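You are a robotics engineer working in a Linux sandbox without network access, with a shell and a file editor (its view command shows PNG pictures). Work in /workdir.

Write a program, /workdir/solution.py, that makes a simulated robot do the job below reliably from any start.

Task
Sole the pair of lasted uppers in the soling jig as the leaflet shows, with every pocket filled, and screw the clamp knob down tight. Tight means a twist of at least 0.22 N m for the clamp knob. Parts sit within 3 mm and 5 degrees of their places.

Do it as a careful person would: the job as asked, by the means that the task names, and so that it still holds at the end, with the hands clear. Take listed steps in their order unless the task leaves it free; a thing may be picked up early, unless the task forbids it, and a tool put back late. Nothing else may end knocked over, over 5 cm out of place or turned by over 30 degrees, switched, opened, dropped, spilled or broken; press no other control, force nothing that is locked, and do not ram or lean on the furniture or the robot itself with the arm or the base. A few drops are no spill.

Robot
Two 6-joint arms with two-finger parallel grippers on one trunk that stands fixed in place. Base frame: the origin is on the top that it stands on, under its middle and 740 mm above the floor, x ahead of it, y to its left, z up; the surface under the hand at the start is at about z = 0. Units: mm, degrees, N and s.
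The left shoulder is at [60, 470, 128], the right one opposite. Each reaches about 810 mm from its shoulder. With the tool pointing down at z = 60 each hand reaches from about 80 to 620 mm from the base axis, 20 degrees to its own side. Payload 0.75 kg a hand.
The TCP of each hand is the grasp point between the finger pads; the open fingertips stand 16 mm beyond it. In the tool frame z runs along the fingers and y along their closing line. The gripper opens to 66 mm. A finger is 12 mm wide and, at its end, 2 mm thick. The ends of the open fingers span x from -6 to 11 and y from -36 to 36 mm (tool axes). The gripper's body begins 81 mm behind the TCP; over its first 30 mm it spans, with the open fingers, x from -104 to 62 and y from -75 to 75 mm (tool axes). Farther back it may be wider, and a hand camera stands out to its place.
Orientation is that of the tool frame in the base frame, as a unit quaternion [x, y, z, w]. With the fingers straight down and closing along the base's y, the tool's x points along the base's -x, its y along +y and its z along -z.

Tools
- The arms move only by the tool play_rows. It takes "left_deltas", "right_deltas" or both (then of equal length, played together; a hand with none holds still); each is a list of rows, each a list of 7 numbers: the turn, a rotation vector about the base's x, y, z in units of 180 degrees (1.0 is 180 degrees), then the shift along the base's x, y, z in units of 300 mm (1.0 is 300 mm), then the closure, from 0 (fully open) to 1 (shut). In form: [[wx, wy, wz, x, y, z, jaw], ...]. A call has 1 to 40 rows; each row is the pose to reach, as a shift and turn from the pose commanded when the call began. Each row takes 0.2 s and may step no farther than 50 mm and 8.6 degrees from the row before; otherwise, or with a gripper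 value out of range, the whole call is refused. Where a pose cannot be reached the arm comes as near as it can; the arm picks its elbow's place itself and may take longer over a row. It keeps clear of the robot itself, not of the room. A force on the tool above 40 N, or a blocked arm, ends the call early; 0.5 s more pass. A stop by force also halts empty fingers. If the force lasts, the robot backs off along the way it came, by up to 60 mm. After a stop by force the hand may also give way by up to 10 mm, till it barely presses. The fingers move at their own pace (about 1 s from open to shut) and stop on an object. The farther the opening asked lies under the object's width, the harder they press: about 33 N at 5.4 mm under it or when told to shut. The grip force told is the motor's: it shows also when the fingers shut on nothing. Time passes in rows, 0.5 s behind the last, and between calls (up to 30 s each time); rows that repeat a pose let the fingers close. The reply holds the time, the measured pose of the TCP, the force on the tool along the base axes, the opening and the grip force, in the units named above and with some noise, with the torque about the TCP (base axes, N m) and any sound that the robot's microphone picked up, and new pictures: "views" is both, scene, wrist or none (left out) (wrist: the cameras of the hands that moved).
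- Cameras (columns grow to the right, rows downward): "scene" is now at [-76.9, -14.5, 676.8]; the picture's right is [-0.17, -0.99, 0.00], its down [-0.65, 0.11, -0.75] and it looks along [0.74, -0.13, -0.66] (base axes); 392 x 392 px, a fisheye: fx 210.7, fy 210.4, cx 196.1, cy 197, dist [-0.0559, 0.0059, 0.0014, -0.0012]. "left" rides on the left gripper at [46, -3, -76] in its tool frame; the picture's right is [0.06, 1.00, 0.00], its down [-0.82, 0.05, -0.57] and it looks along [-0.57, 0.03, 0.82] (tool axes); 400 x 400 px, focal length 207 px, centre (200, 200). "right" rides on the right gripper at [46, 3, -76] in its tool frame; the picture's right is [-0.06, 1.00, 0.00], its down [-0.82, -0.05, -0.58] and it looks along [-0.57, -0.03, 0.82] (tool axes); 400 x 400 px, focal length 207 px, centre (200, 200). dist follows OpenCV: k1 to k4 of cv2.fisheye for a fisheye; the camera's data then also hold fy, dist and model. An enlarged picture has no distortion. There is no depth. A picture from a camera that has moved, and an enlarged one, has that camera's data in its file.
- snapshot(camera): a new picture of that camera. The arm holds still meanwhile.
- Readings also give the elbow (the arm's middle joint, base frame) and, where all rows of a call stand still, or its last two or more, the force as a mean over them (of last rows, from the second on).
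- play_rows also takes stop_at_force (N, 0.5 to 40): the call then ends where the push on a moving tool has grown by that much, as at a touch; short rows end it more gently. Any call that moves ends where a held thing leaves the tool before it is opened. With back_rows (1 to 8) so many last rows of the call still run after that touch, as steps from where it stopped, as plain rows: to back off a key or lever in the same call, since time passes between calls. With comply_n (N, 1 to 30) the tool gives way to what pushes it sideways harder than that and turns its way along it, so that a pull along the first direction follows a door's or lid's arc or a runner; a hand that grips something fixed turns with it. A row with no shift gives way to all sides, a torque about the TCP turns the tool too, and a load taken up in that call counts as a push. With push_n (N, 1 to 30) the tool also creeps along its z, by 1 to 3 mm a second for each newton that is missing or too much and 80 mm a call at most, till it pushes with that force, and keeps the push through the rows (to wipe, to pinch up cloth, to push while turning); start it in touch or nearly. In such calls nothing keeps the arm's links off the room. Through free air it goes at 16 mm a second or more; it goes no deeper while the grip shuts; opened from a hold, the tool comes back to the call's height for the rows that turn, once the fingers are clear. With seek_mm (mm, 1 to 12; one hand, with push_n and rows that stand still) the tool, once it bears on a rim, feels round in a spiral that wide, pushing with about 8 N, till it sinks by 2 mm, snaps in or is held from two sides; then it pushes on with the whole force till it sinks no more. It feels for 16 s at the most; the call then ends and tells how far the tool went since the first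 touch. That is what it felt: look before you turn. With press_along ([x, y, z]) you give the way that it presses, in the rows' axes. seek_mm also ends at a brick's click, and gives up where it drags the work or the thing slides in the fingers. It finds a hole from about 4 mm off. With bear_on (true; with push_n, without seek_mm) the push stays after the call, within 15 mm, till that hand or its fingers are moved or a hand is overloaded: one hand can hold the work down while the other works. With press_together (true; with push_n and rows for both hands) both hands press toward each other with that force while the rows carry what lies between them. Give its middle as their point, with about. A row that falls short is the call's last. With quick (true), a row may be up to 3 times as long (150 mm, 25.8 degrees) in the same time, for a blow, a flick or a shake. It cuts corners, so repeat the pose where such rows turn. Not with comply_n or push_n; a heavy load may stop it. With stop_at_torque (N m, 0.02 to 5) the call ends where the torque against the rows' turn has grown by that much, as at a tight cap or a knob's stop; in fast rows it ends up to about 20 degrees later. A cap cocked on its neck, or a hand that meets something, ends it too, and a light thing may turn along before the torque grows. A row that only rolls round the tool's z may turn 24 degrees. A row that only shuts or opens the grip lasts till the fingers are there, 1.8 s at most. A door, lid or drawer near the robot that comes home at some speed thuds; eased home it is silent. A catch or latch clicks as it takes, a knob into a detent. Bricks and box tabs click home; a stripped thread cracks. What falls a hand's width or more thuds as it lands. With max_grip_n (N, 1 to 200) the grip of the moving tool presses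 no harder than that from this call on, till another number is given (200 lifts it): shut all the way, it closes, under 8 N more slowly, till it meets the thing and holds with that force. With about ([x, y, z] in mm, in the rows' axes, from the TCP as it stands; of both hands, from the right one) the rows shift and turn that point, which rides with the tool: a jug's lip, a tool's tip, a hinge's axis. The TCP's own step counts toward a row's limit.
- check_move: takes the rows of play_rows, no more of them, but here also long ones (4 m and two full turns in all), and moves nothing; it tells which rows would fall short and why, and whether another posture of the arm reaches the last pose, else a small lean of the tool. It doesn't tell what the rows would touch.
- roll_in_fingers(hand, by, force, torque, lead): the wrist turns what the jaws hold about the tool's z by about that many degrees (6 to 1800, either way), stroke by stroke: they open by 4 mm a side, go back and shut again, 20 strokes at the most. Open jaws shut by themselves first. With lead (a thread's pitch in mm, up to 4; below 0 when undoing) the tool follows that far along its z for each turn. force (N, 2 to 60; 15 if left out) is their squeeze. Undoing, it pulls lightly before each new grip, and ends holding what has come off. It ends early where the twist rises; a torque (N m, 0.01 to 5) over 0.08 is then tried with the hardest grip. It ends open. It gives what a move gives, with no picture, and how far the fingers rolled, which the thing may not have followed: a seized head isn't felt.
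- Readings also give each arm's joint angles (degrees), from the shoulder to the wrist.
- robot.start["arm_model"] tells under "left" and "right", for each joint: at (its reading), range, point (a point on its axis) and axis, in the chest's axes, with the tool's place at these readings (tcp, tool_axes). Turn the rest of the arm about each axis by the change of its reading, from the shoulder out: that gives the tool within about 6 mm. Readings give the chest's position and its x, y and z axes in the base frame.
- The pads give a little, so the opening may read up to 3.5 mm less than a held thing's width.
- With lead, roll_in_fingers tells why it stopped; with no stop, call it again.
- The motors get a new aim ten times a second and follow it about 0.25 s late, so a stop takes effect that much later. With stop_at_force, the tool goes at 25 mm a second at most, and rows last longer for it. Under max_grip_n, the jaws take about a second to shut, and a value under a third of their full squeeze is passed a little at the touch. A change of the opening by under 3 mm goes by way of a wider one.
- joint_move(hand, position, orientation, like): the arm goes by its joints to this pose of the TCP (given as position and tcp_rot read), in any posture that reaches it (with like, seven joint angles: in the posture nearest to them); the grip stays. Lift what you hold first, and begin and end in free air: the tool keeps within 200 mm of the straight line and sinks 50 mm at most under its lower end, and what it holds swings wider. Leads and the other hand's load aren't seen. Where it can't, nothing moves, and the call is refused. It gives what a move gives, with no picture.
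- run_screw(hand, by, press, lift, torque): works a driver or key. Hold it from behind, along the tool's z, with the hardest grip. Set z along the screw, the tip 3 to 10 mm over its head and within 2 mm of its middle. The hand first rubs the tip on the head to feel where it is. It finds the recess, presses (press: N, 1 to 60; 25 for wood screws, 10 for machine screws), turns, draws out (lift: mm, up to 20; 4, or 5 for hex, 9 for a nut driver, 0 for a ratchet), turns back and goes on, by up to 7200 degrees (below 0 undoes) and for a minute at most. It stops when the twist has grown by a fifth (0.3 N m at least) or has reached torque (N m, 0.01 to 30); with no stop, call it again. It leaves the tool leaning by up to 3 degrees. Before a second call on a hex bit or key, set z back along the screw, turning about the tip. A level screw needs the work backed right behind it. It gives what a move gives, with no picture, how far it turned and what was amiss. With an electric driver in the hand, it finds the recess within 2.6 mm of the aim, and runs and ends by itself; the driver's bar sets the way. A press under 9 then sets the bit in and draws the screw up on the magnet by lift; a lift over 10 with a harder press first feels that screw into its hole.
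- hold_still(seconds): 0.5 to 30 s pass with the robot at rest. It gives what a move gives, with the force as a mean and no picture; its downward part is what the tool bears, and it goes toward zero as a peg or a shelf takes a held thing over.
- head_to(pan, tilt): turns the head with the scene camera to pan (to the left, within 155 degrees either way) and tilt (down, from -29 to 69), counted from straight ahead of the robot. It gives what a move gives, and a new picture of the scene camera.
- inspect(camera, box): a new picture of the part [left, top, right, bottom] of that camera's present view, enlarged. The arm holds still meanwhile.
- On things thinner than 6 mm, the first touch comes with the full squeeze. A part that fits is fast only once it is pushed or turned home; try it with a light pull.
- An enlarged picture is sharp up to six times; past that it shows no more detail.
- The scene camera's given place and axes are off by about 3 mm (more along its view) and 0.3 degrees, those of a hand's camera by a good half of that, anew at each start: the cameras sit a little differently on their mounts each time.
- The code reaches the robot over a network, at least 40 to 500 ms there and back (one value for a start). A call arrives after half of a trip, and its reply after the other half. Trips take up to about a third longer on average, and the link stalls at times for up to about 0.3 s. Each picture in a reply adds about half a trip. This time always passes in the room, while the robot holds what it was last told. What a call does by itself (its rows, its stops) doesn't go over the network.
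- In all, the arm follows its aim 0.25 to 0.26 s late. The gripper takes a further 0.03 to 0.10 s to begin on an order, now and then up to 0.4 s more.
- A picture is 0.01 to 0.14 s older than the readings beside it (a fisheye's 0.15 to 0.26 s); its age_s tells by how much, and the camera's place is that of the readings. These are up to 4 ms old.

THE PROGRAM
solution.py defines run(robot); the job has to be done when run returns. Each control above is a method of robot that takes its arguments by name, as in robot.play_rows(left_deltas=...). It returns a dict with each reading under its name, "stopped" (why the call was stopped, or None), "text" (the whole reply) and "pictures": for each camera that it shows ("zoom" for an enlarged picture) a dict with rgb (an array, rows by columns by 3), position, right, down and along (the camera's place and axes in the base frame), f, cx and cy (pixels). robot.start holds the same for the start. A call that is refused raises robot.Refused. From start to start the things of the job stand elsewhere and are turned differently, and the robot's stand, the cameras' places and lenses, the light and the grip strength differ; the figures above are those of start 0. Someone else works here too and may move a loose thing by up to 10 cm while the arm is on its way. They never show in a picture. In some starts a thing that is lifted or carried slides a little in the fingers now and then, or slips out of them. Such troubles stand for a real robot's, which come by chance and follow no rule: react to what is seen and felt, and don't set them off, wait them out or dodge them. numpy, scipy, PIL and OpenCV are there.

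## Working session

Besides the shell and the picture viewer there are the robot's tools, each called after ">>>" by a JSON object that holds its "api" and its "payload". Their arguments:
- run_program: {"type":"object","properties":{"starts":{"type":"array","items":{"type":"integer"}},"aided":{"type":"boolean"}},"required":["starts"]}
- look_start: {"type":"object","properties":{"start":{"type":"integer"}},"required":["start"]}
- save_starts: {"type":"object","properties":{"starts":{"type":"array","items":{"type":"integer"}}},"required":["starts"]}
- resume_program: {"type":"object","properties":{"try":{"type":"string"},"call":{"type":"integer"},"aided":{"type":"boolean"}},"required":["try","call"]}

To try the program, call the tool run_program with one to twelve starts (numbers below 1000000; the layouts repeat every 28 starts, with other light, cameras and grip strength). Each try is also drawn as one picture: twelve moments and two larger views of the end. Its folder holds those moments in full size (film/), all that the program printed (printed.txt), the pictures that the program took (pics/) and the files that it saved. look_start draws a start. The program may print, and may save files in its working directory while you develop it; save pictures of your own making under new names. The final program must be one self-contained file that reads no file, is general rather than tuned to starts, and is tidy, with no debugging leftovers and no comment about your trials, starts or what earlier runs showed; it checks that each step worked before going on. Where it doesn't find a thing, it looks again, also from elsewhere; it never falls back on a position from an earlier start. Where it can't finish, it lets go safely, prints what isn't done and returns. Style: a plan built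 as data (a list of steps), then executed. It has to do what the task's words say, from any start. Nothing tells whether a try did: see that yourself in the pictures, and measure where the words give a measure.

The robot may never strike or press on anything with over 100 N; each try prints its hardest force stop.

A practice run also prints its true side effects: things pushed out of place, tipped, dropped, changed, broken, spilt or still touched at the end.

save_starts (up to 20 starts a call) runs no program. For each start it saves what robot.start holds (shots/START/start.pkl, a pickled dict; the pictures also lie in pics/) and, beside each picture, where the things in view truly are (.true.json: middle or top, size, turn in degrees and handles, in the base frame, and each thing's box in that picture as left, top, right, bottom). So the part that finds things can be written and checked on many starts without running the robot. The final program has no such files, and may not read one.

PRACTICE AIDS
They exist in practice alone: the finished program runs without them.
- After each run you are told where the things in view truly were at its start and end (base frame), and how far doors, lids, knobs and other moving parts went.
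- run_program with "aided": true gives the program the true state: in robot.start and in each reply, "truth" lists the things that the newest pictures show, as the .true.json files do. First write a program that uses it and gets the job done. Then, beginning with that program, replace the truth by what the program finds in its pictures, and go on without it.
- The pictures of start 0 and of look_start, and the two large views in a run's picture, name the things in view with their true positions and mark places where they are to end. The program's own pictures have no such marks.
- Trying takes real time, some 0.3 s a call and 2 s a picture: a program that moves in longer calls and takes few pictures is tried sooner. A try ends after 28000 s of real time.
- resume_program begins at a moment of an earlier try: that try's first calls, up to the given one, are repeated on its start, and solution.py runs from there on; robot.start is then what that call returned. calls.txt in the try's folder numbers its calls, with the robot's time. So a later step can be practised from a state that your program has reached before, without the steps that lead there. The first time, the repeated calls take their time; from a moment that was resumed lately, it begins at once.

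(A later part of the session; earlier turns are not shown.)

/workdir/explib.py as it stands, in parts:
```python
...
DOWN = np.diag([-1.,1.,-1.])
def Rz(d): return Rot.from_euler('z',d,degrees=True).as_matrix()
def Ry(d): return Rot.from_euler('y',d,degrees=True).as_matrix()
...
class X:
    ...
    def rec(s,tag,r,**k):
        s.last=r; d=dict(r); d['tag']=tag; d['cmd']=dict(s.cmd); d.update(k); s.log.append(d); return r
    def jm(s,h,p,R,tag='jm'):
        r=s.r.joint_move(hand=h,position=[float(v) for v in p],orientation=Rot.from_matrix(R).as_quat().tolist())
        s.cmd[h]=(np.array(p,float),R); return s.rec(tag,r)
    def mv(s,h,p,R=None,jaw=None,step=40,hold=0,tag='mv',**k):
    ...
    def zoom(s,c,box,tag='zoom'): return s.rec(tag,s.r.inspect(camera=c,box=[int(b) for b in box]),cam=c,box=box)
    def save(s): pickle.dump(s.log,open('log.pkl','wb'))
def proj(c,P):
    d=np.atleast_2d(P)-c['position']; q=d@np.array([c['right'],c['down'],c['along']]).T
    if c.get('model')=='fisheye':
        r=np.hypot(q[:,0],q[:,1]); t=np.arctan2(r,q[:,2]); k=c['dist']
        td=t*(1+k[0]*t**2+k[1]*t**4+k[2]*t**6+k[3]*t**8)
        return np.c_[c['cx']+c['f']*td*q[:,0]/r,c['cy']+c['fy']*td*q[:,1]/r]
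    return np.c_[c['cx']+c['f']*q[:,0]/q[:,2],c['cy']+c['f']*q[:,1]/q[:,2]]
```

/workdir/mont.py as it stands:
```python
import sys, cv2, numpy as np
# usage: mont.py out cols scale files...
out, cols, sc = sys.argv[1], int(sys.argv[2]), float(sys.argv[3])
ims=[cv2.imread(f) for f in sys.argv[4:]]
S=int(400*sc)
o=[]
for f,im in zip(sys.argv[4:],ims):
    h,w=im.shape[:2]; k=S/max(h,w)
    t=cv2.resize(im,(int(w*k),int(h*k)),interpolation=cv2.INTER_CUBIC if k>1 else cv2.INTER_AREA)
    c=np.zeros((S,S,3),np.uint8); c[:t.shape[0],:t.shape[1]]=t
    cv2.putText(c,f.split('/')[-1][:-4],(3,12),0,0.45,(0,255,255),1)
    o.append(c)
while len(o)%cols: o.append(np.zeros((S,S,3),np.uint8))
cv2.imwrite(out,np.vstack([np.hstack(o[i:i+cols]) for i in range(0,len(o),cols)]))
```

View /tmp/m.png

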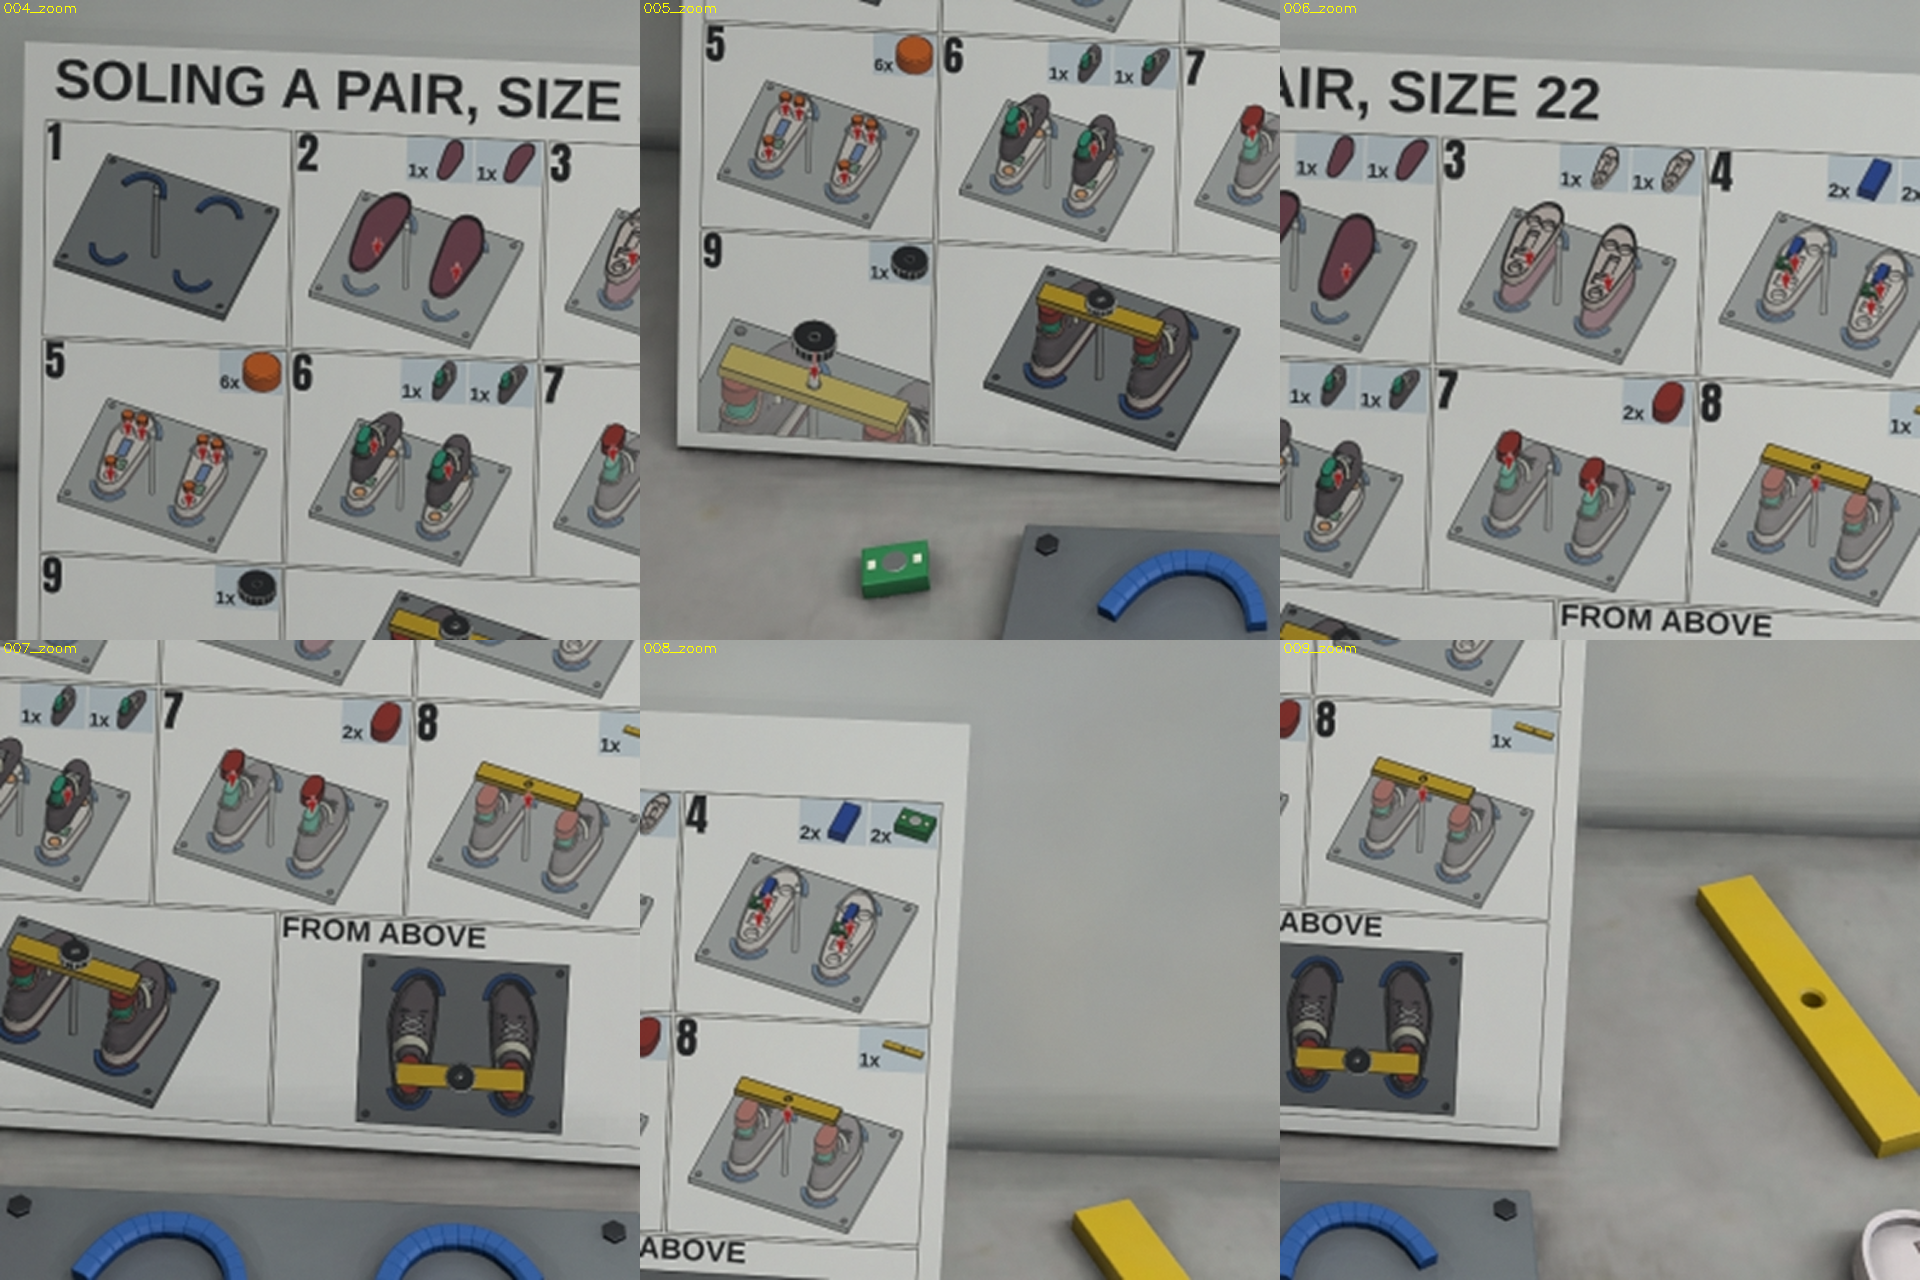

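View /tmp/m2.png

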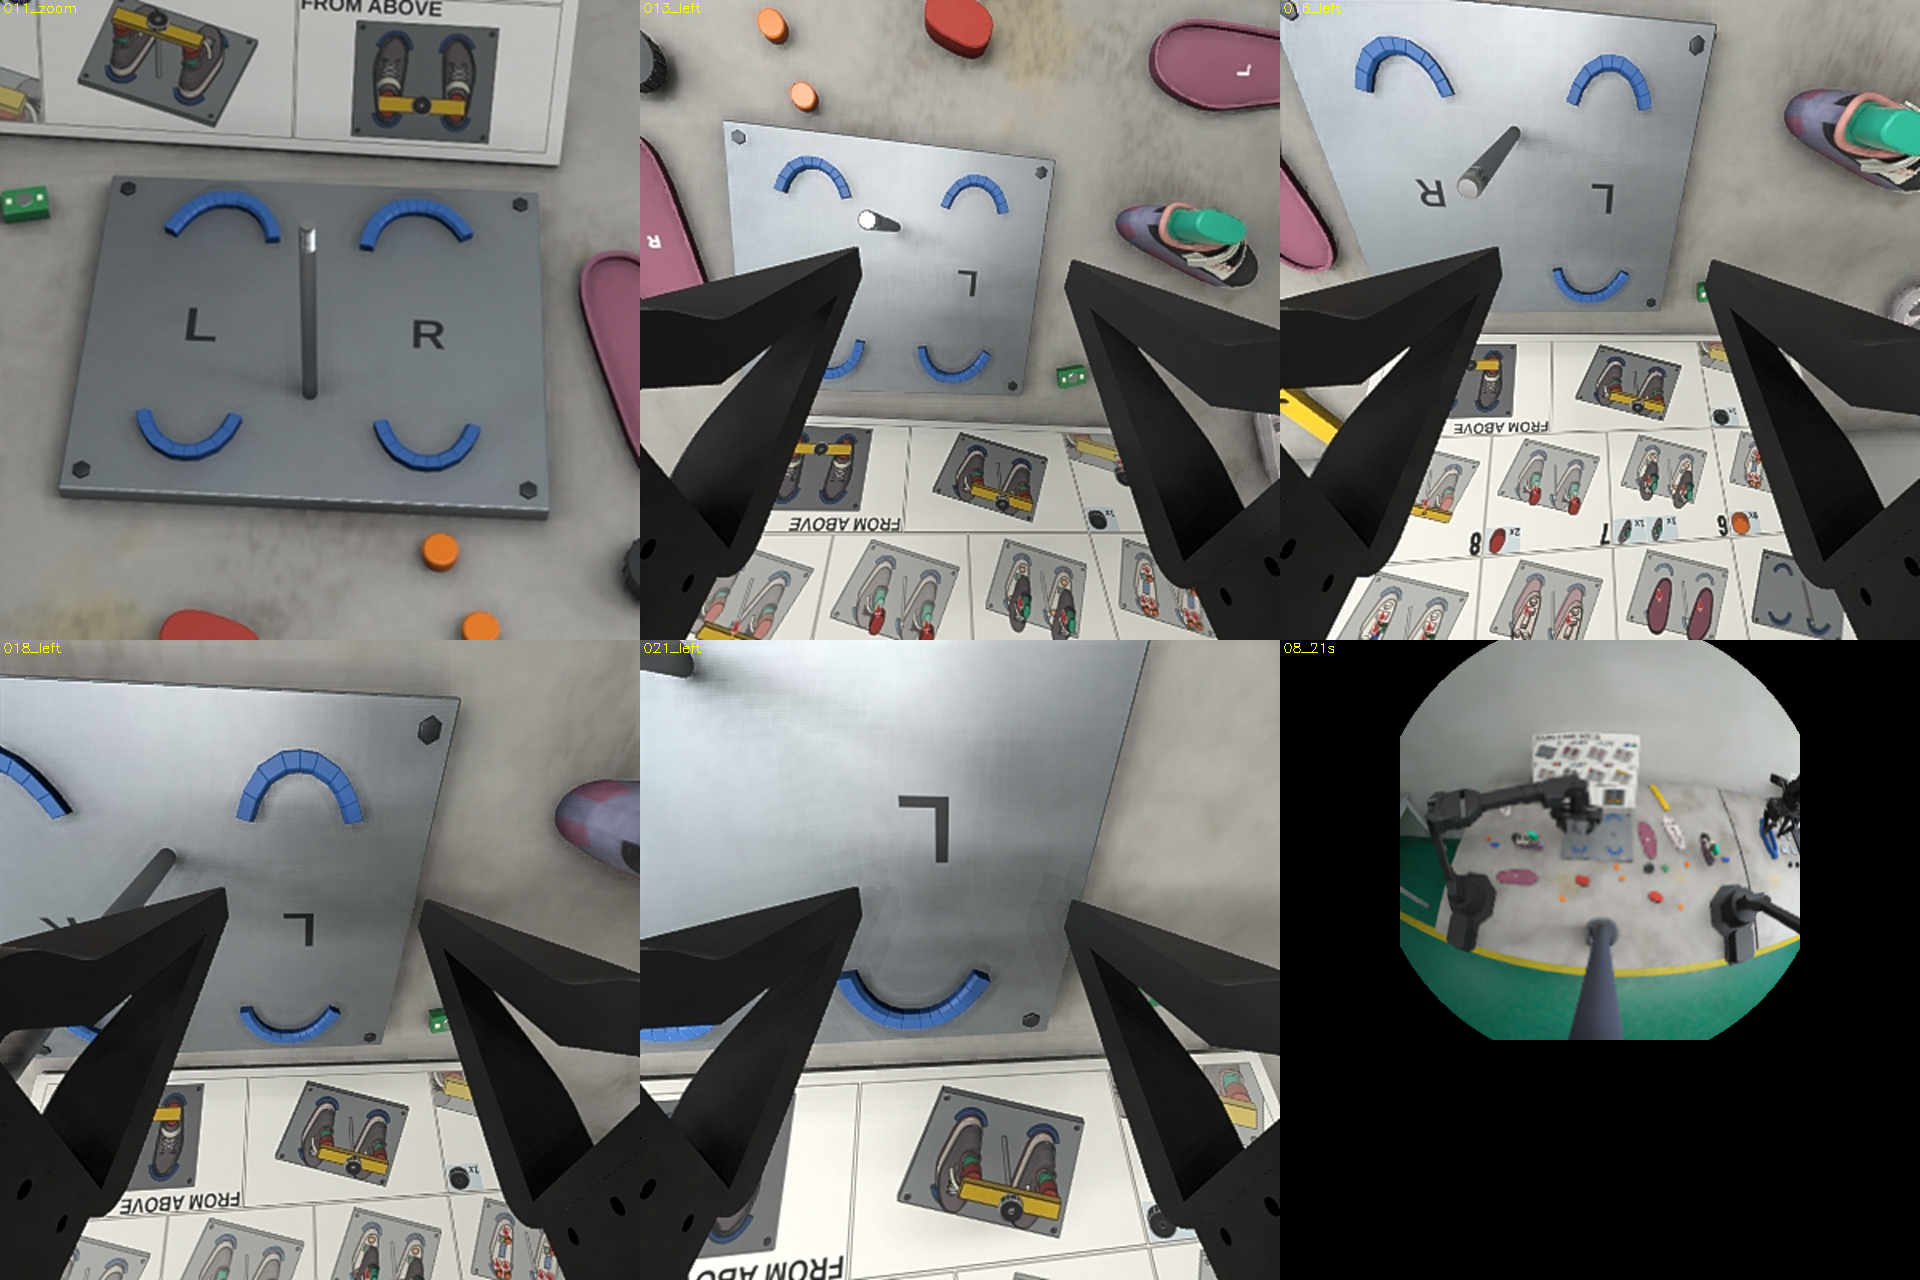

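```bash
cd /workdir; cat explib.py > solution.py; cat >> solution.py <<'EOF'
CAM={'left':np.array([46,-3,-76.]),'right':np.array([46,3,-76.])}
def lookpose(h,P,dist,yaw,pitch):
    # tool pitched so that the camera sees P about 20 degrees above its axis
    R=Rz(yaw)@Ry(pitch)@DOWN
    a=np.radians(35-20); d=R@np.array([-np.sin(a),0,np.cos(a)])
    return np.array(P)-d*dist-R@CAM[h],R
def run(robot):
    x=X(robot)
    x.jm('left',[200,470,300],DOWN); x.jm('right',[200,-470,300],DOWN)
    r=x.rec('head',robot.head_to(pan=-25,tilt=55)); c=r['pictures']['scene']
    parts={'rout':([348,-154,5],8,230),'rmid':([381,-260,11],15,240),'rup':([319,-397,41],-4,230),'knob':([225,-148,9],0,160),'light':([233,-208,5],0,150),'cap':([125,-168,9],0,160),'bar':([575,-226,6],20,230)}
    for n,(P,yaw,d) in parts.items():
        u,v=proj(c,P)[0]; x.zoom('scene',[u-32,v-32,u+32,v+32],tag='s_'+n)
    for n,(P,yaw,d) in parts.items():
        for k,(dy,pitch) in enumerate(((0,15),(50,-25))):
            p,R=lookpose('right',P,d,yaw+dy,pitch)
            x.mv('right',[*x.cmd['right'][0][:2],240])
            x.mv('right',[*p[:2],240],R)
            r=x.mv('right',p,R,hold=2,views='wrist',tag='w_'+n); c=r['pictures']['right']
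            u,v=proj(c,P)[0]; w=100 if d>200 else 50
            v=max(v,w)
            x.zoom('right',[u-w,v-w,u+w,v+w],tag='z_'+n)
            print(n,p.round(),r['right_position'],r['stopped'])
    x.save()
EOF
```

```text
(no output)
```

>>> {"api": "run_program", "payload": {"starts": [0]}}

```text
start 0: the program ran to its end; ended at 96 s after 66 calls; force stops 0; side effects: none; picture: runs/005_start0/film.png
truly, at the start (base frame, mm): left outsole middle [169.0, 303.0, 5.0], turned -84.0 degrees; left midsole middle [506.0, 463.0, 11.0], turned 36.0 degrees; lasted left upper middle [311.0, 294.0, 41.0], turned 77.0 degrees; cushion pad middle [191.0, -60.0, 5.0], turned -138.0 degrees; cushion pad middle [321.0, 474.0, 5.0], turned -79.0 degrees; heel light middle [445.0, 204.0, 5.0], turned 13.0 degrees; arch shank middle [292.0, 429.0, 5.0], turned 92.0 degrees; press cap middle [174.0, 69.0, 9.0], turned -106.0 degrees; right outsole middle [348.0, -154.0, 5.0], turned 8.0 degrees; right midsole middle [381.0, -260.0, 11.0], turned 15.0 degrees; lasted right upper middle [319.0, -397.0, 41.0], turned -4.0 degrees; cushion pad middle [232.0, -40.0, 5.0], turned -152.0 degrees; cushion pad middle [250.0, -296.0, 5.0], turned 46.0 degrees; heel light middle [233.0, -208.0, 5.0], turned 122.0 degrees; arch shank middle [271.0, -474.0, 5.0], turned -98.0 degrees; press cap middle [125.0, -168.0, 9.0], turned 60.0 degrees
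truly, at the end (base frame, mm): left outsole middle [169.0, 303.0, 5.0], turned -84.0 degrees; left midsole middle [506.0, 463.0, 11.0], turned 36.0 degrees; lasted left upper middle [311.0, 294.0, 41.0], turned 77.0 degrees; cushion pad middle [321.0, 474.0, 5.0], turned -79.0 degrees; heel light middle [445.0, 204.0, 5.0], turned 13.0 degrees; arch shank middle [292.0, 429.0, 5.0], turned 92.0 degrees; press cap middle [174.0, 69.0, 9.0], turned -106.0 degrees; right outsole middle [348.0, -154.0, 5.0], turned 8.0 degrees; right midsole middle [381.0, -260.0, 11.0], turned 15.0 degrees; lasted right upper middle [319.0, -397.0, 41.0], turned -4.0 degrees; cushion pad middle [232.0, -40.0, 5.0], turned -152.0 degrees; press cap middle [125.0, -168.0, 9.0], turned 60.0 degrees; press bar middle [575.0, -226.0, 6.0], turned -160.0 degrees; clamp knob middle [225.0, -148.0, 9.0], turned 78.0 degrees; soling leaflet middle [593.0, 99.0, 133.0], turned -91.0 degrees
rout [ 373. -154.  150.] [374.1, -153.8, 131.4] None
rout [ 311. -218.  132.] [309.9, -218.3, 130.7] None
rmid [ 406. -256.  166.] [405.4, -255.4, 161.6] None
rmid [ 350. -334.  145.] [349.9, -333.7, 145.4] None
rup [ 343. -402.  186.] [344.5, -401.1, 186.6] None
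rup [ 270. -452.  168.] [268.2, -452.7, 167.8] None
knob [ 250. -151.   84.] [249.8, -151.4, 83.2] None
knob [ 209. -172.   82.] [209.4, -173.6, 82.0] None
light [ 258. -211.   70.] [257.2, -210.3, 69.7] None
light [ 221. -227.   70.] [218.5, -228.7, 71.3] None
cap [ 150. -171.   84.] [150.4, -173.4, 84.9] None
cap [ 109. -192.   82.] [109.1, -195.0, 83.0] None
bar [ 599. -220.  151.] [489.4, -214.8, 126.9] None
bar [ 552. -297.  133.] [442.0, -290.8, 129.3] None
```

```bash
cd /workdir; P=runs/005_start0/pics; ls $P | grep -v json | tr '\n' ' '; python3 mont.py /tmp/m.png 5 1.0 $(ls $P/*zoom.png | tail -14)  $(ls $P/*zoom.png | head -6)
```

```text
000_left.png 000_right.png 000_scene.png 003_scene.png 004_zoom.png 005_zoom.png 006_zoom.png 007_zoom.png 008_zoom.png 009_zoom.png 010_zoom.png 014_right.png 015_zoom.png 019_right.png 020_zoom.png 024_right.png 025_zoom.png 029_right.png 030_zoom.png 034_right.png 035_zoom.png 039_right.png 040_zoom.png 044_right.png 045_zoom.png 049_right.png 050_zoom.png 054_right.png 055_zoom.png 059_right.png 060_zoom.png 064_right.png 065_zoom.png 069_right.png 070_zoom.png 074_right.png 075_zoom.png 079_right.png 080_zoom.png 
```

View /tmp/m.png

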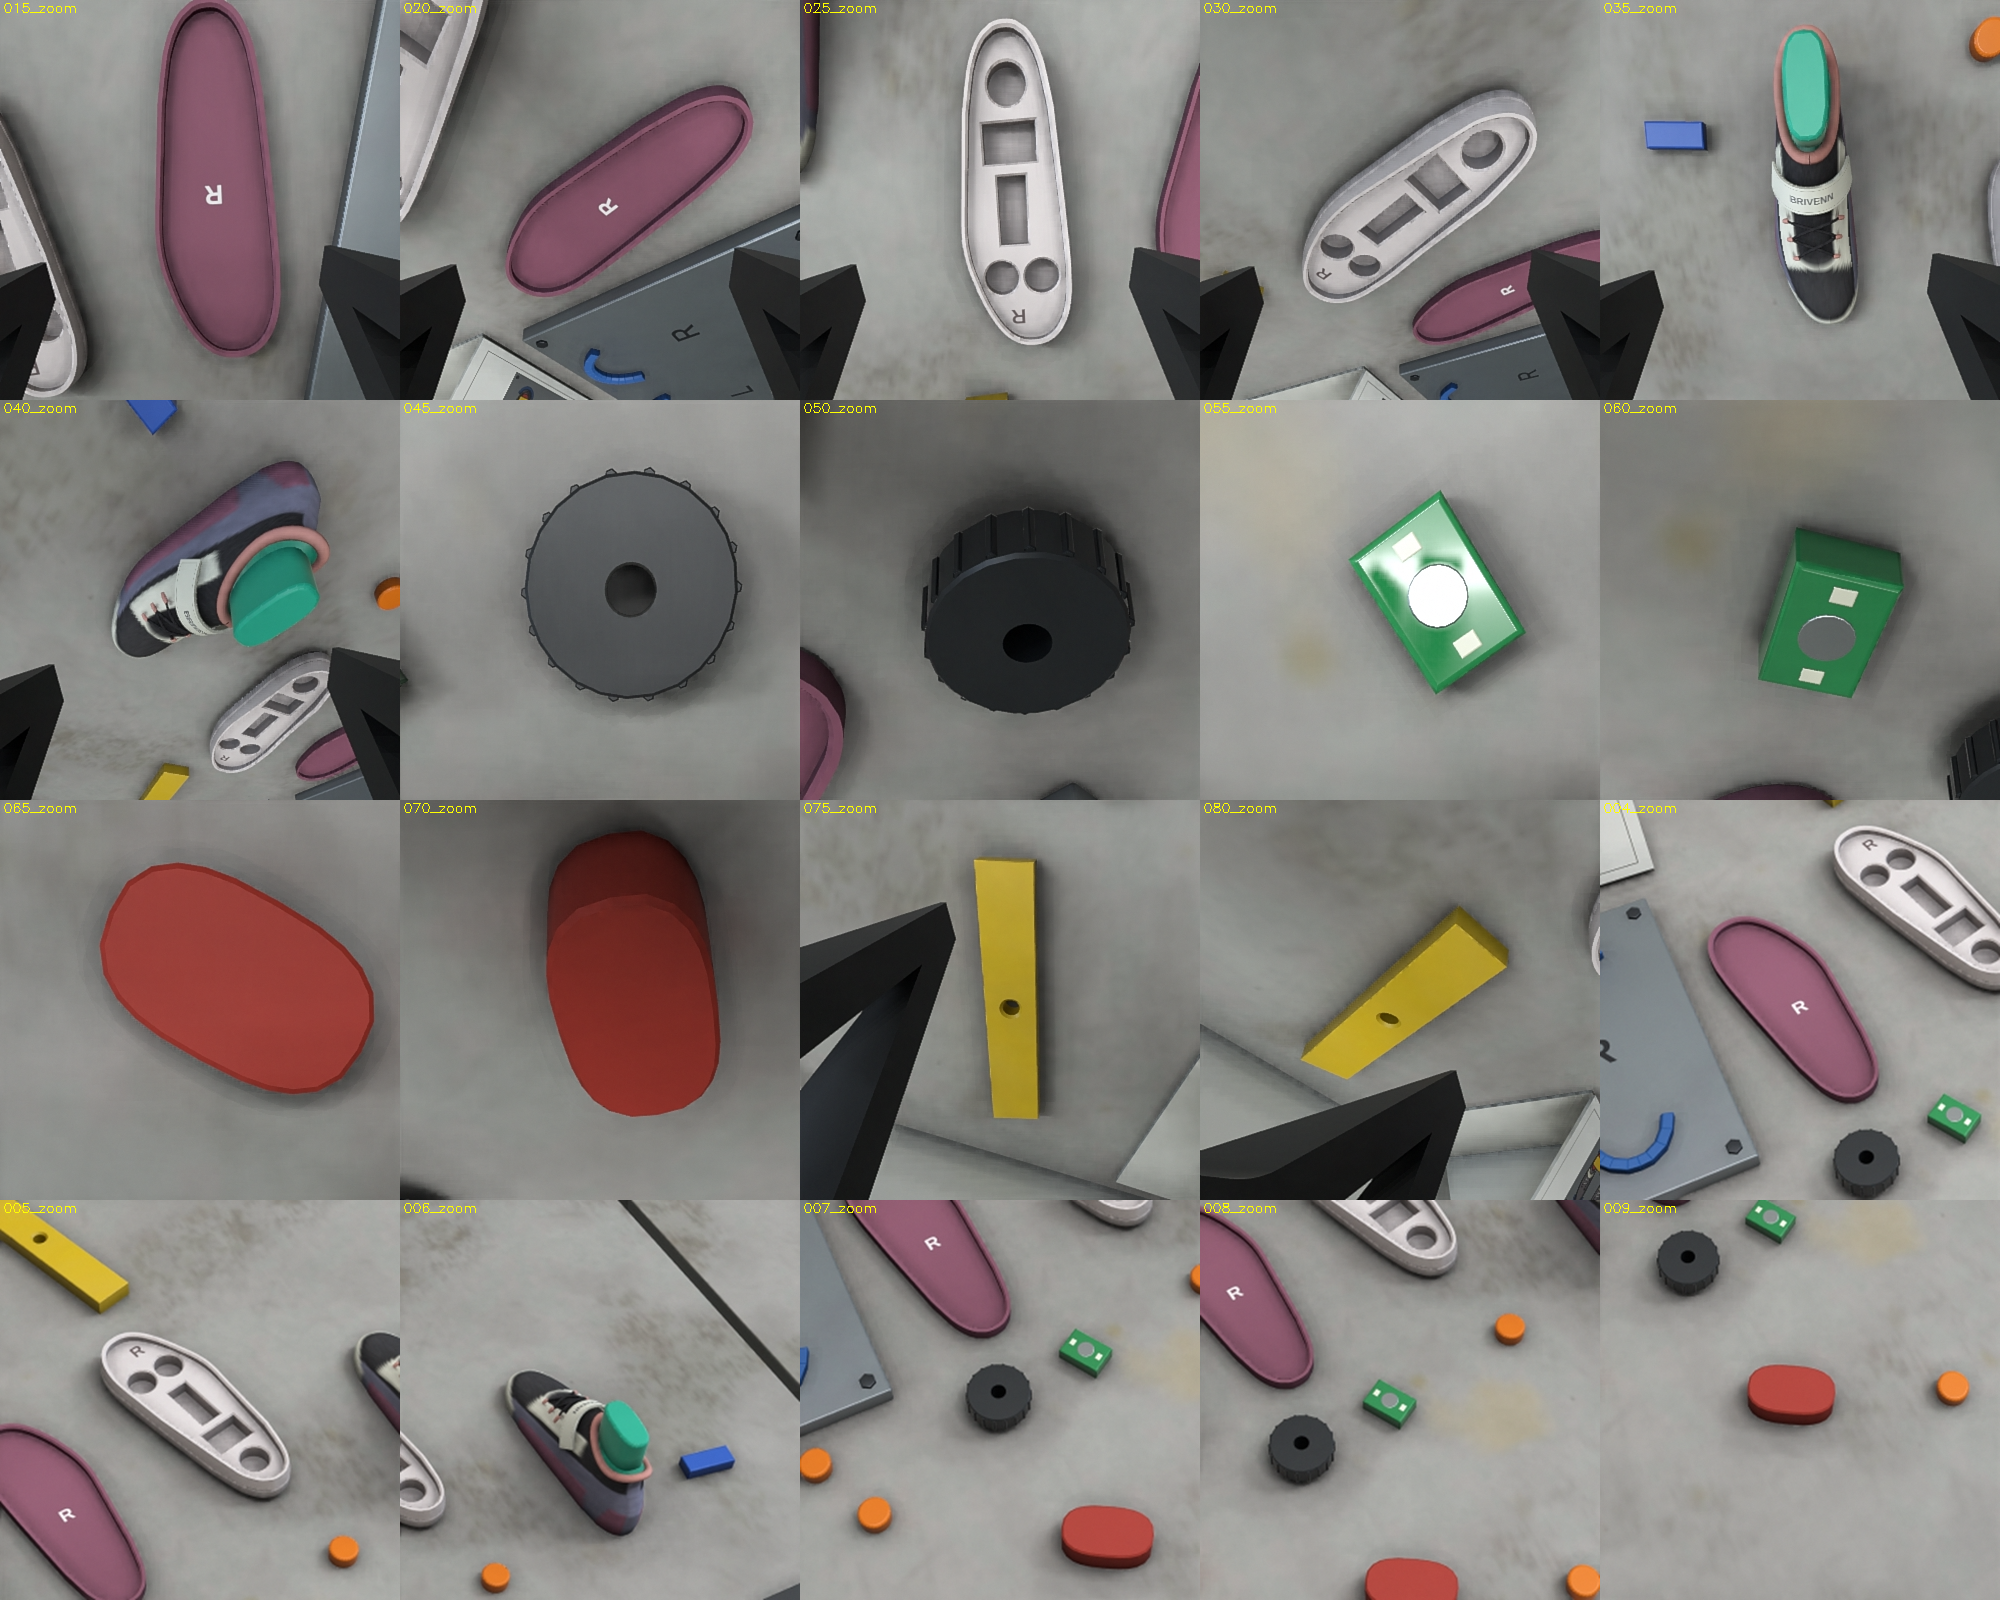

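```bash
cd /workdir; cat explib.py > solution.py; cat >> solution.py <<'EOF'
def run(robot):
    x=X(robot)
    x.jm('right',[200,-470,300],DOWN)
    r=x.rec('head',robot.head_to(pan=20,tilt=45)); c=r['pictures']['scene']
    def shot(tag,w=45):
        r=x.last; p=np.array(r['left_position']); R=Rot.from_quat(r['left_tcp_rot']).as_matrix()
        u,v=proj(c,p+R@[0,0,-80])[0]; x.zoom('scene',[u-w,v-w,u+w,v+w],tag=tag)
    # tool z horizontal-ish, seen from the scene camera along the tool's x, y and z
    P=np.array([300,150,300.]); view=P-c['position']; view/=np.linalg.norm(view)
    zt=np.cross(view,[0,0,1]); zt/=np.linalg.norm(zt)   # points to the right
    for name,ax in (('alongx',0),('alongy',1),('along-x',2)):
        if ax==0: xt=view; yt=np.cross(zt,xt)
        elif ax==1: yt=view; xt=np.cross(yt,zt)
        else: xt=-view; yt=np.cross(zt,xt)
        R=np.c_[xt,yt,zt]
        try:
            x.jm('left',P+80*zt,R)
        except robot.Refused as e: print(e); continue
        x.mv('left',P+80*zt,R,jaw=0,hold=4); shot(name+'_open',58)
        if ax!=1:
            x.mv('left',P+80*zt,R,jaw=0.72,hold=6); shot(name+'_18',58)
    x.jm('left',[300,150,300],DOWN)
    for j in (0,0.25,0.5,0.75,1):
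        r=x.mv('left',[300,150,300],DOWN,jaw=j,hold=6,views='wrist',tag='jaw'); print(j,r['left_finger_gap'],r['left_finger_force'])
    # precision test
    x.mv('left',[380,90,200],DOWN,jaw=0.7)
    x.mv('left',[400,90,80],DOWN,hold=1)
    rng=np.random.default_rng(0)
    for d in ([0,0,0],[0,0,0],[1,0,0],[1,0,0],[1,0,0],[1,0,0],[1,0,0],[1,0,0],[-1,0,0],[-1,0,0],[-1,0,0],[-2,0,0],[-2,0,0],[-2,0,0],[-2,0,0],[0,1,0],[0,1,0],[0,2,0],[0,2,0],[0,2,0],[0,-2,0],[0,-2,0],[0,-2,0],[0,-2,0],[0,-2,0],[0,0,-2],[0,0,-2],[0,0,-2],[0,0,-2],[0,0,-5],[0,0,-5],[0,0,2],[0,0,2],[0,0,2],[0,0,2],[0,0,5],[0,0,5]):
        r=x.mv('left',x.cmd['left'][0]+d,tag='prec')
        e=Rot.from_matrix(Rot.from_quat(r['left_tcp_rot']).as_matrix()@DOWN.T).as_rotvec(degrees=True)
        print(d,x.cmd['left'][0],r['left_position'],e.round(1),r['left_wrist_force'],r['left_joint angles'],r['clock'])
    x.mv('left',[380,120,200],DOWN)
    x.save()
EOF
```

```text
(no output)
```

>>> {"api": "run_program", "payload": {"starts": [0]}}

```text
start 0: the program ran to its end; ended at 82 s after 61 calls; force stops 0; side effects: none; picture: runs/006_start0/film.png
truly, at the start (base frame, mm): left outsole middle [169.0, 303.0, 5.0], turned -84.0 degrees; left midsole middle [506.0, 463.0, 11.0], turned 36.0 degrees; lasted left upper middle [311.0, 294.0, 41.0], turned 77.0 degrees; cushion pad middle [191.0, -60.0, 5.0], turned -138.0 degrees; cushion pad middle [321.0, 474.0, 5.0], turned -79.0 degrees; heel light middle [445.0, 204.0, 5.0], turned 13.0 degrees; arch shank middle [292.0, 429.0, 5.0], turned 92.0 degrees; press cap middle [174.0, 69.0, 9.0], turned -106.0 degrees; right outsole middle [348.0, -154.0, 5.0], turned 8.0 degrees; right midsole middle [381.0, -260.0, 11.0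], turned 15.0 degrees; lasted right upper middle [319.0, -397.0, 41.0], turned -4.0 degrees; cushion pad middle [232.0, -40.0, 5.0], turned -152.0 degrees; cushion pad middle [250.0, -296.0, 5.0], turned 46.0 degrees; heel light middle [233.0, -208.0, 5.0], turned 122.0 degrees; arch shank middle [271.0, -474.0, 5.0], turned -98.0 degrees; press cap middle [125.0, -168.0, 9.0], turned 60.0 degrees
truly, at the end (base frame, mm): left outsole middle [169.0, 303.0, 5.0], turned -84.0 degrees; left midsole middle [506.0, 463.0, 11.0], turned 36.0 degrees; lasted left upper middle [311.0, 294.0, 41.0], turned 77.0 degrees; cushion pad middle [321.0, 474.0, 5.0], turned -79.0 degrees; heel light middle [445.0, 204.0, 5.0], turned 13.0 degrees; arch shank middle [292.0, 429.0, 5.0], turned 92.0 degrees; press cap middle [174.0, 69.0, 9.0], turned -106.0 degrees; right outsole middle [348.0, -154.0, 5.0], turned 8.0 degrees; right midsole middle [381.0, -260.0, 11.0], turned 15.0 degrees; lasted right upper middle [319.0, -397.0, 41.0], turned -4.0 degrees; cushion pad middle [232.0, -40.0, 5.0], turned -152.0 degrees; cushion pad middle [250.0, -296.0, 5.0], turned 46.0 degrees; cushion pad middle [91.0, -254.0, 5.0], turned 68.0 degrees; heel light middle [233.0, -208.0, 5.0], turned 122.0 degrees; arch shank middle [271.0, -474.0, 5.0], turned -98.0 degrees; press cap middle [125.0, -168.0, 9.0], turned 60.0 degrees
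 [395.  94.  80.] [392.5, 95.0, 58.8] [1.8 1.7 0. ] [11.2, -12.9, -0.5] [48.4, 35.0, 0.0, 70.7, 0.1, 76.8, 48.3] 62.2
[0, 2, 0] [395.  96.  80.] [391.6, 97.0, 57.0] [1.9 1.8 0. ] [11.9, -15.0, -0.2] [48.3, 34.8, 0.0, 71.4, 0.1, 76.4, 48.3] 63.1
[0, 2, 0] [395.  98.  80.] [392.1, 99.1, 57.8] [1.9 1.8 0. ] [12.3, -13.8, -0.6] [48.1, 34.5, 0.0, 71.8, 0.1, 76.3, 48.1] 64.1
[0, -2, 0] [395.  96.  80.] [391.9, 99.4, 57.9] [1.9 1.8 0.1] [-3.4, 3.8, -5.5] [48.1, 34.4, 0.0, 71.9, 0.1, 76.3, 48.1] 65.0
[0, -2, 0] [395.  94.  80.] [392.6, 98.3, 59.9] [1.7 1.6 0. ] [-5.3, 5.1, -5.9] [48.1, 34.4, 0.0, 71.5, 0.1, 76.4, 48.1] 66.0
[0, -2, 0] [395.  92.  80.] [392.3, 96.5, 61.8] [1.5 1.5 0. ] [-5.1, 6.4, -4.3] [48.3, 34.4, 0.0, 71.2, 0.1, 76.6, 48.2] 66.9
[0, -2, 0] [395.  90.  80.] [392.4, 94.4, 63.9] [1.3 1.3 0. ] [-6.8, 7.2, -4.8] [48.5, 34.4, 0.0, 70.8, 0.1, 76.7, 48.4] 67.9
[0, -2, 0] [395.  88.  80.] [392.4, 92.0, 66.6] [1.1 1.  0. ] [-7.9, 9.3, -3.5] [48.6, 34.4, 0.0, 70.3, 0.1, 76.9, 48.6] 68.8
[0, 0, -2] [395.  88.  78.] [392.6, 91.8, 66.9] [1.1 1.  0. ] [-2.3, 2.0, -0.4] [48.6, 34.4, 0.0, 70.2, 0.1, 77.0, 48.6] 69.8
[0, 0, -2] [395.  88.  76.] [392.9, 90.9, 66.9] [0.9 0.9 0. ] [-2.0, 3.3, 1.2] [48.6, 34.4, 0.0, 70.2, 0.1, 76.7, 48.6] 70.7
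[0, 0, -2] [395.  88.  74.] [393.5, 90.4, 66.9] [0.7 0.7 0. ] [-2.5, 3.7, 2.1] [48.7, 34.4, 0.0, 70.2, 0.1, 76.5, 48.6] 71.7
[0, 0, -2] [395.  88.  72.] [394.0, 89.5, 66.6] [0.5 0.6 0. ] [-1.6, 1.8, 2.6] [48.7, 34.4, 0.0, 70.2, 0.1, 76.2, 48.6] 72.6
[0, 0, -5] [395.  88.  67.] [394.8, 88.7, 65.0] [0.2 0.3 0. ] [2.9, -1.9, 5.1] [48.7, 34.5, 0.0, 70.4, 0.1, 75.5, 48.6] 73.6
[0, 0, -5] [395.  88.  62.] [395.3, 88.3, 60.7] [0.2 0.3 0. ] [2.5, -3.2, 5.4] [48.7, 34.8, 0.0, 70.8, 0.1, 74.8, 48.6] 74.5
[0, 0, 2] [395.  88.  64.] [395.1, 88.5, 60.3] [0.2 0.3 0. ] [2.7, -3.0, 3.5] [48.7, 34.8, 0.0, 70.8, 0.1, 74.8, 48.6] 75.5
[0, 0, 2] [395.  88.  66.] [394.6, 88.8, 60.0] [0.3 0.3 0. ] [-3.7, 2.4, 0.6] [48.7, 34.8, 0.0, 70.9, 0.1, 74.9, 48.6] 76.4
[0, 0, 2] [395.  88.  68.] [393.9, 89.5, 59.7] [0.5 0.5 0. ] [-2.1, 3.5, 0.1] [48.7, 34.8, 0.0, 70.9, 0.1, 75.1, 48.6] 77.4
[0, 0, 2] [395.  88.  70.] [393.3, 90.3, 59.8] [0.7 0.8 0. ] [-4.4, 5.7, -0.8] [48.7, 34.8, 0.0, 70.9, 0.1, 75.4, 48.6] 78.3
[0, 0, 5] [395.  88.  75.] [392.3, 91.2, 61.2] [1.1 1.1 0. ] [-8.4, 9.3, -4.0] [48.7, 34.8, 0.0, 70.6, 0.1, 76.2, 48.6] 79.3
[0, 0, 5] [395.  88.  80.] [392.4, 91.2, 65.1] [1.1 1.3 0. ] [-5.8, 7.8, -3.5] [48.7, 34.8, 0.0, 69.9, 0.1, 77.1, 48.6] 80.2
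```

```bash
cd /workdir; P=runs/006_start0/pics; cat runs/006_start0/printed.txt | head -22; python3 mont.py /tmp/m.png 4 1.25 $(ls $P/*zoom.png) $(ls $P/*left.png | tail -3)
```

```text
0 66.1 0.1
0.25 50.2 0.1
0.5 33.0 0.1
0.75 16.0 0.1
1 0.1 26.1
[0, 0, 0] [400.  90.  80.] [398.9, 90.7, 79.7] [0.2 0.3 0. ] [1.7, -2.5, 4.7] [48.1, 34.0, 0.0, 68.4, 0.2, 78.0, 48.1] 46.0
[0, 0, 0] [400.  90.  80.] [399.0, 90.9, 79.4] [0.2 0.5 0. ] [2.1, -2.7, 3.4] [48.1, 34.0, 0.0, 68.4, 0.2, 78.0, 48.1] 46.9
[1, 0, 0] [401.  90.  80.] [399.0, 91.1, 77.7] [0.3 0.5 0. ] [-3.4, 3.2, 1.6] [48.1, 34.1, 0.0, 68.5, 0.2, 78.0, 48.1] 47.9
[1, 0, 0] [402.  90.  80.] [398.9, 91.3, 75.4] [0.5 0.7 0. ] [-8.3, 8.3, -1.1] [48.1, 34.4, 0.0, 68.5, 0.2, 78.0, 48.0] 48.8
[1, 0, 0] [403.  90.  80.] [399.9, 91.6, 74.2] [0.6 0.7 0. ] [-11.4, 12.2, -1.7] [48.0, 34.6, 0.0, 68.3, 0.2, 78.0, 48.0] 49.8
[1, 0, 0] [404.  90.  80.] [400.1, 91.5, 74.3] [0.6 0.7 0. ] [-10.3, 12.6, -1.6] [48.0, 34.7, 0.0, 68.3, 0.2, 78.0, 47.9] 50.7
[1, 0, 0] [405.  90.  80.] [401.1, 91.8, 73.4] [0.6 0.7 0. ] [-10.9, 11.6, -1.4] [47.9, 34.9, 0.0, 68.1, 0.2, 78.0, 47.9] 51.7
[1, 0, 0] [406.  90.  80.] [402.2, 92.0, 73.2] [0.6 0.7 0. ] [-12.0, 12.6, -2.3] [47.8, 35.0, 0.0, 67.9, 0.2, 78.0, 47.8] 52.6
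[-1, 0, 0] [405.  90.  80.] [402.4, 91.9, 73.3] [0.6 0.7 0.1] [-8.8, 10.0, -0.9] [47.8, 35.0, 0.0, 67.9, 0.2, 78.0, 47.8] 53.6
[-1, 0, 0] [404.  90.  80.] [402.5, 91.7, 73.3] [0.6 0.7 0.1] [-0.5, 0.7, 0.8] [47.8, 35.0, 0.0, 67.8, 0.2, 78.1, 47.8] 54.5
[-1, 0, 0] [403.  90.  80.] [402.5, 91.7, 73.2] [0.6 0.7 0.1] [1.7, -1.3, 2.4] [47.8, 35.0, 0.0, 67.8, 0.2, 78.1, 47.8] 55.5
[-2, 0, 0] [401.  90.  80.] [401.3, 90.7, 72.3] [0.6 0.7 0. ] [5.4, -6.1, 3.2] [48.0, 35.0, 0.0, 67.9, 0.2, 77.9, 47.9] 56.5
[-2, 0, 0] [399.  90.  80.] [399.2, 91.5, 69.6] [0.8 0.9 0. ] [7.4, -7.1, 2.8] [48.1, 35.1, 0.0, 68.5, 0.2, 77.7, 48.0] 57.4
[-2, 0, 0] [397.  90.  80.] [397.6, 91.3, 67.9] [1. 1. 0.] [8.7, -8.2, 2.5] [48.2, 35.1, 0.0, 68.8, 0.2, 77.6, 48.2] 58.3
[-2, 0, 0] [395.  90.  80.] [394.7, 92.4, 64.0] [1.3 1.3 0. ] [10.1, -9.3, 1.6] [48.4, 35.1, 0.0, 69.5, 0.2, 77.3, 48.3] 59.3
[0, 1, 0] [395.  91.  80.] [394.2, 92.9, 62.7] [1.4 1.4 0. ] [9.9, -9.9, 1.5] [48.4, 35.1, 0.0, 69.8, 0.1, 77.2, 48.3] 60.3
[0, 1, 0] [395.  92.  80.] [393.8, 93.6, 61.5] [1.6 1.5 0. ] [10.3, -11.1, 0.7] [48.4, 35.1, 0.0, 70.1, 0.1, 77.1, 48.3] 61.2
```

View /tmp/m.png

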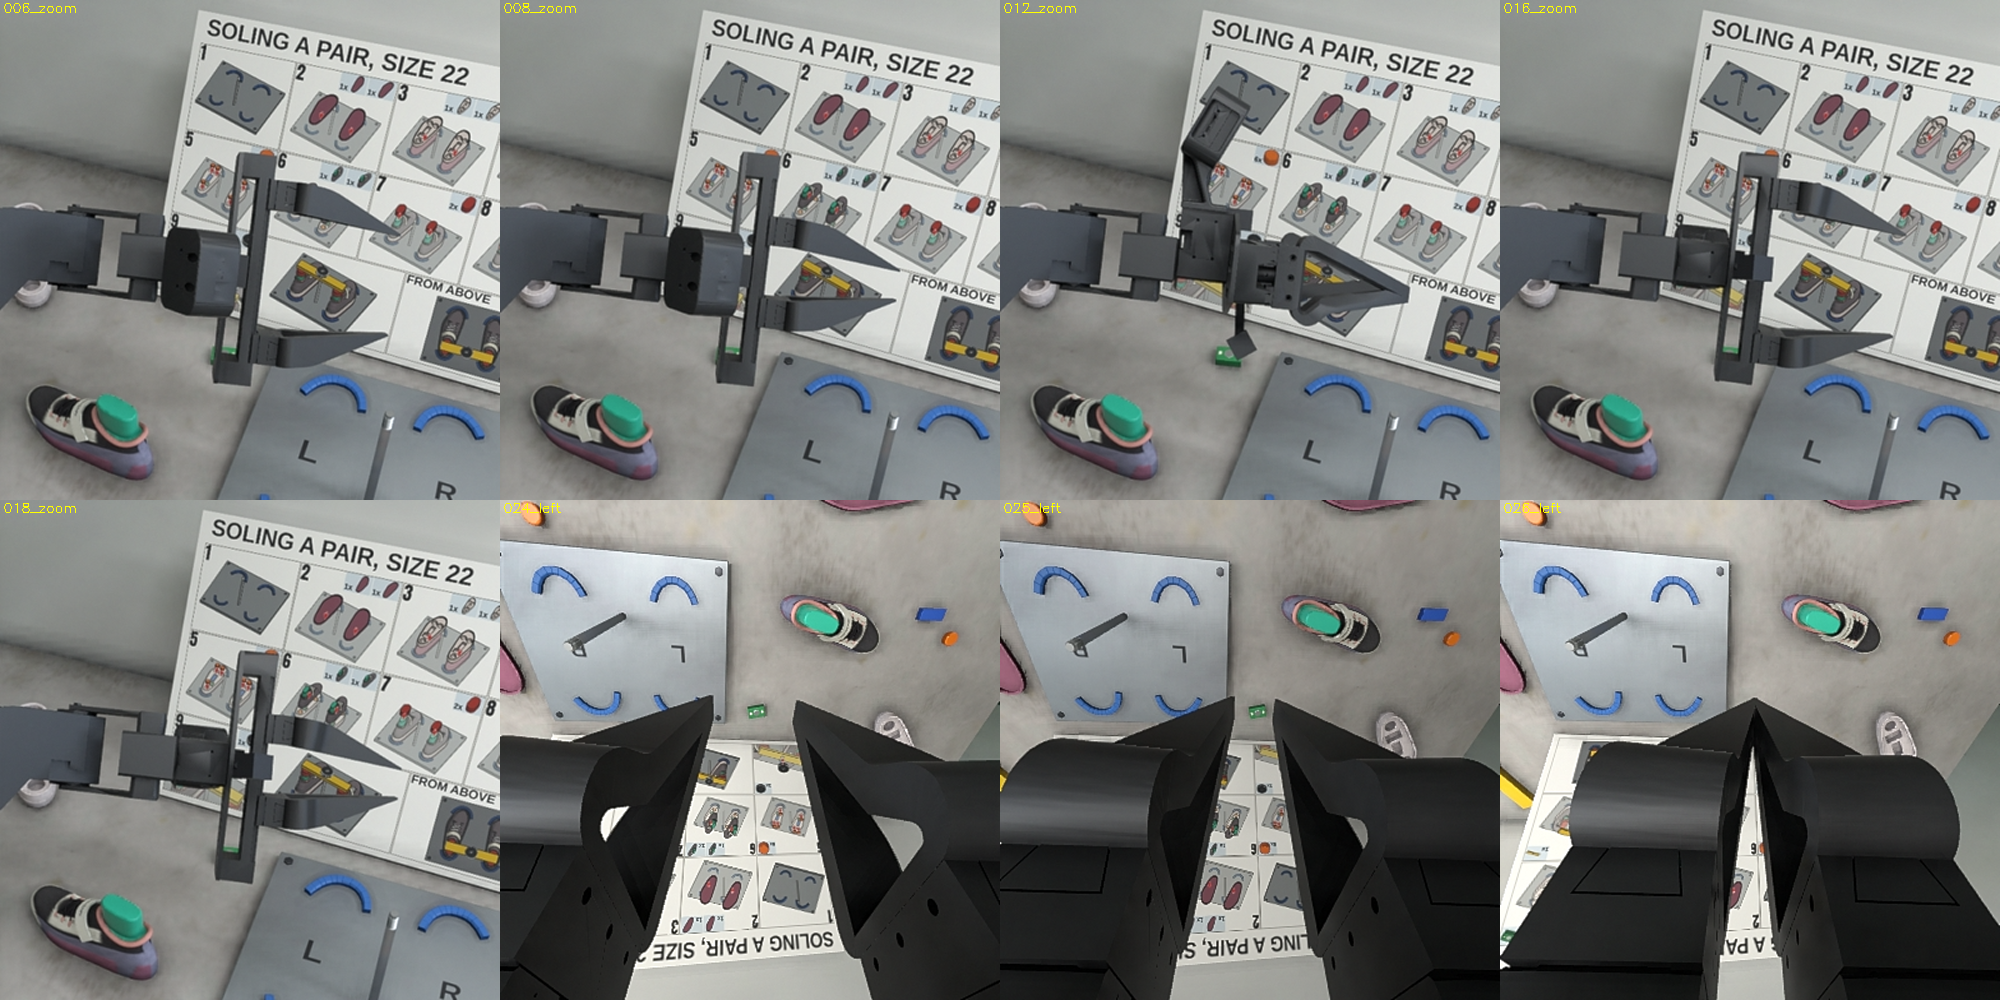

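```bash
cd /workdir; cat > /tmp/a.py <<'EOF'
import pickle,numpy as np,cv2
from explib import *
L=pickle.load(open('runs/004_start0/log.pkl','rb'))
z=[l for l in L if l['tag']=='jig'][0]['pictures']['zoom']
print({k:v for k,v in z.items() if k!='rgb'})
# rectify on z=h
def rect(c,h,x0,x1,y0,y1,s):
    xs=np.arange(x1,x0,-1/s); ys=np.arange(y1,y0,-1/s)
    X,Y=np.meshgrid(xs,ys,indexing='ij'); uv=proj(c,np.c_[X.ravel(),Y.ravel(),np.full(X.size,h)])-0.5
    return cv2.remap(c['rgb'][...,::-1].copy(),uv[:,0].reshape(X.shape).astype('f4'),uv[:,1].reshape(X.shape).astype('f4'),cv2.INTER_CUBIC)
im=rect(z,12,230,490,-120,170,4)
for x in range(240,490,20): cv2.line(im,(0,(490-x)*4),(15,(490-x)*4),(0,255,255)); cv2.putText(im,str(x),(17,(490-x)*4+4),0,.4,(0,255,255))
for y in range(-120,170,20): cv2.line(im,((170-y)*4,0),((170-y)*4,15),(0,255,255)); cv2.putText(im,str(y),((170-y)*4-10,28),0,.4,(0,255,255))
cv2.imwrite('/tmp/m.png',im)
EOF
PYTHONPATH=. python3 /tmp/a.py
```

```text
Traceback (most recent call last):
  File "/tmp/a.py", line 1, in <module>
    import pickle,numpy as np,cv2
ModuleNotFoundError: No module named 'cv2'
```

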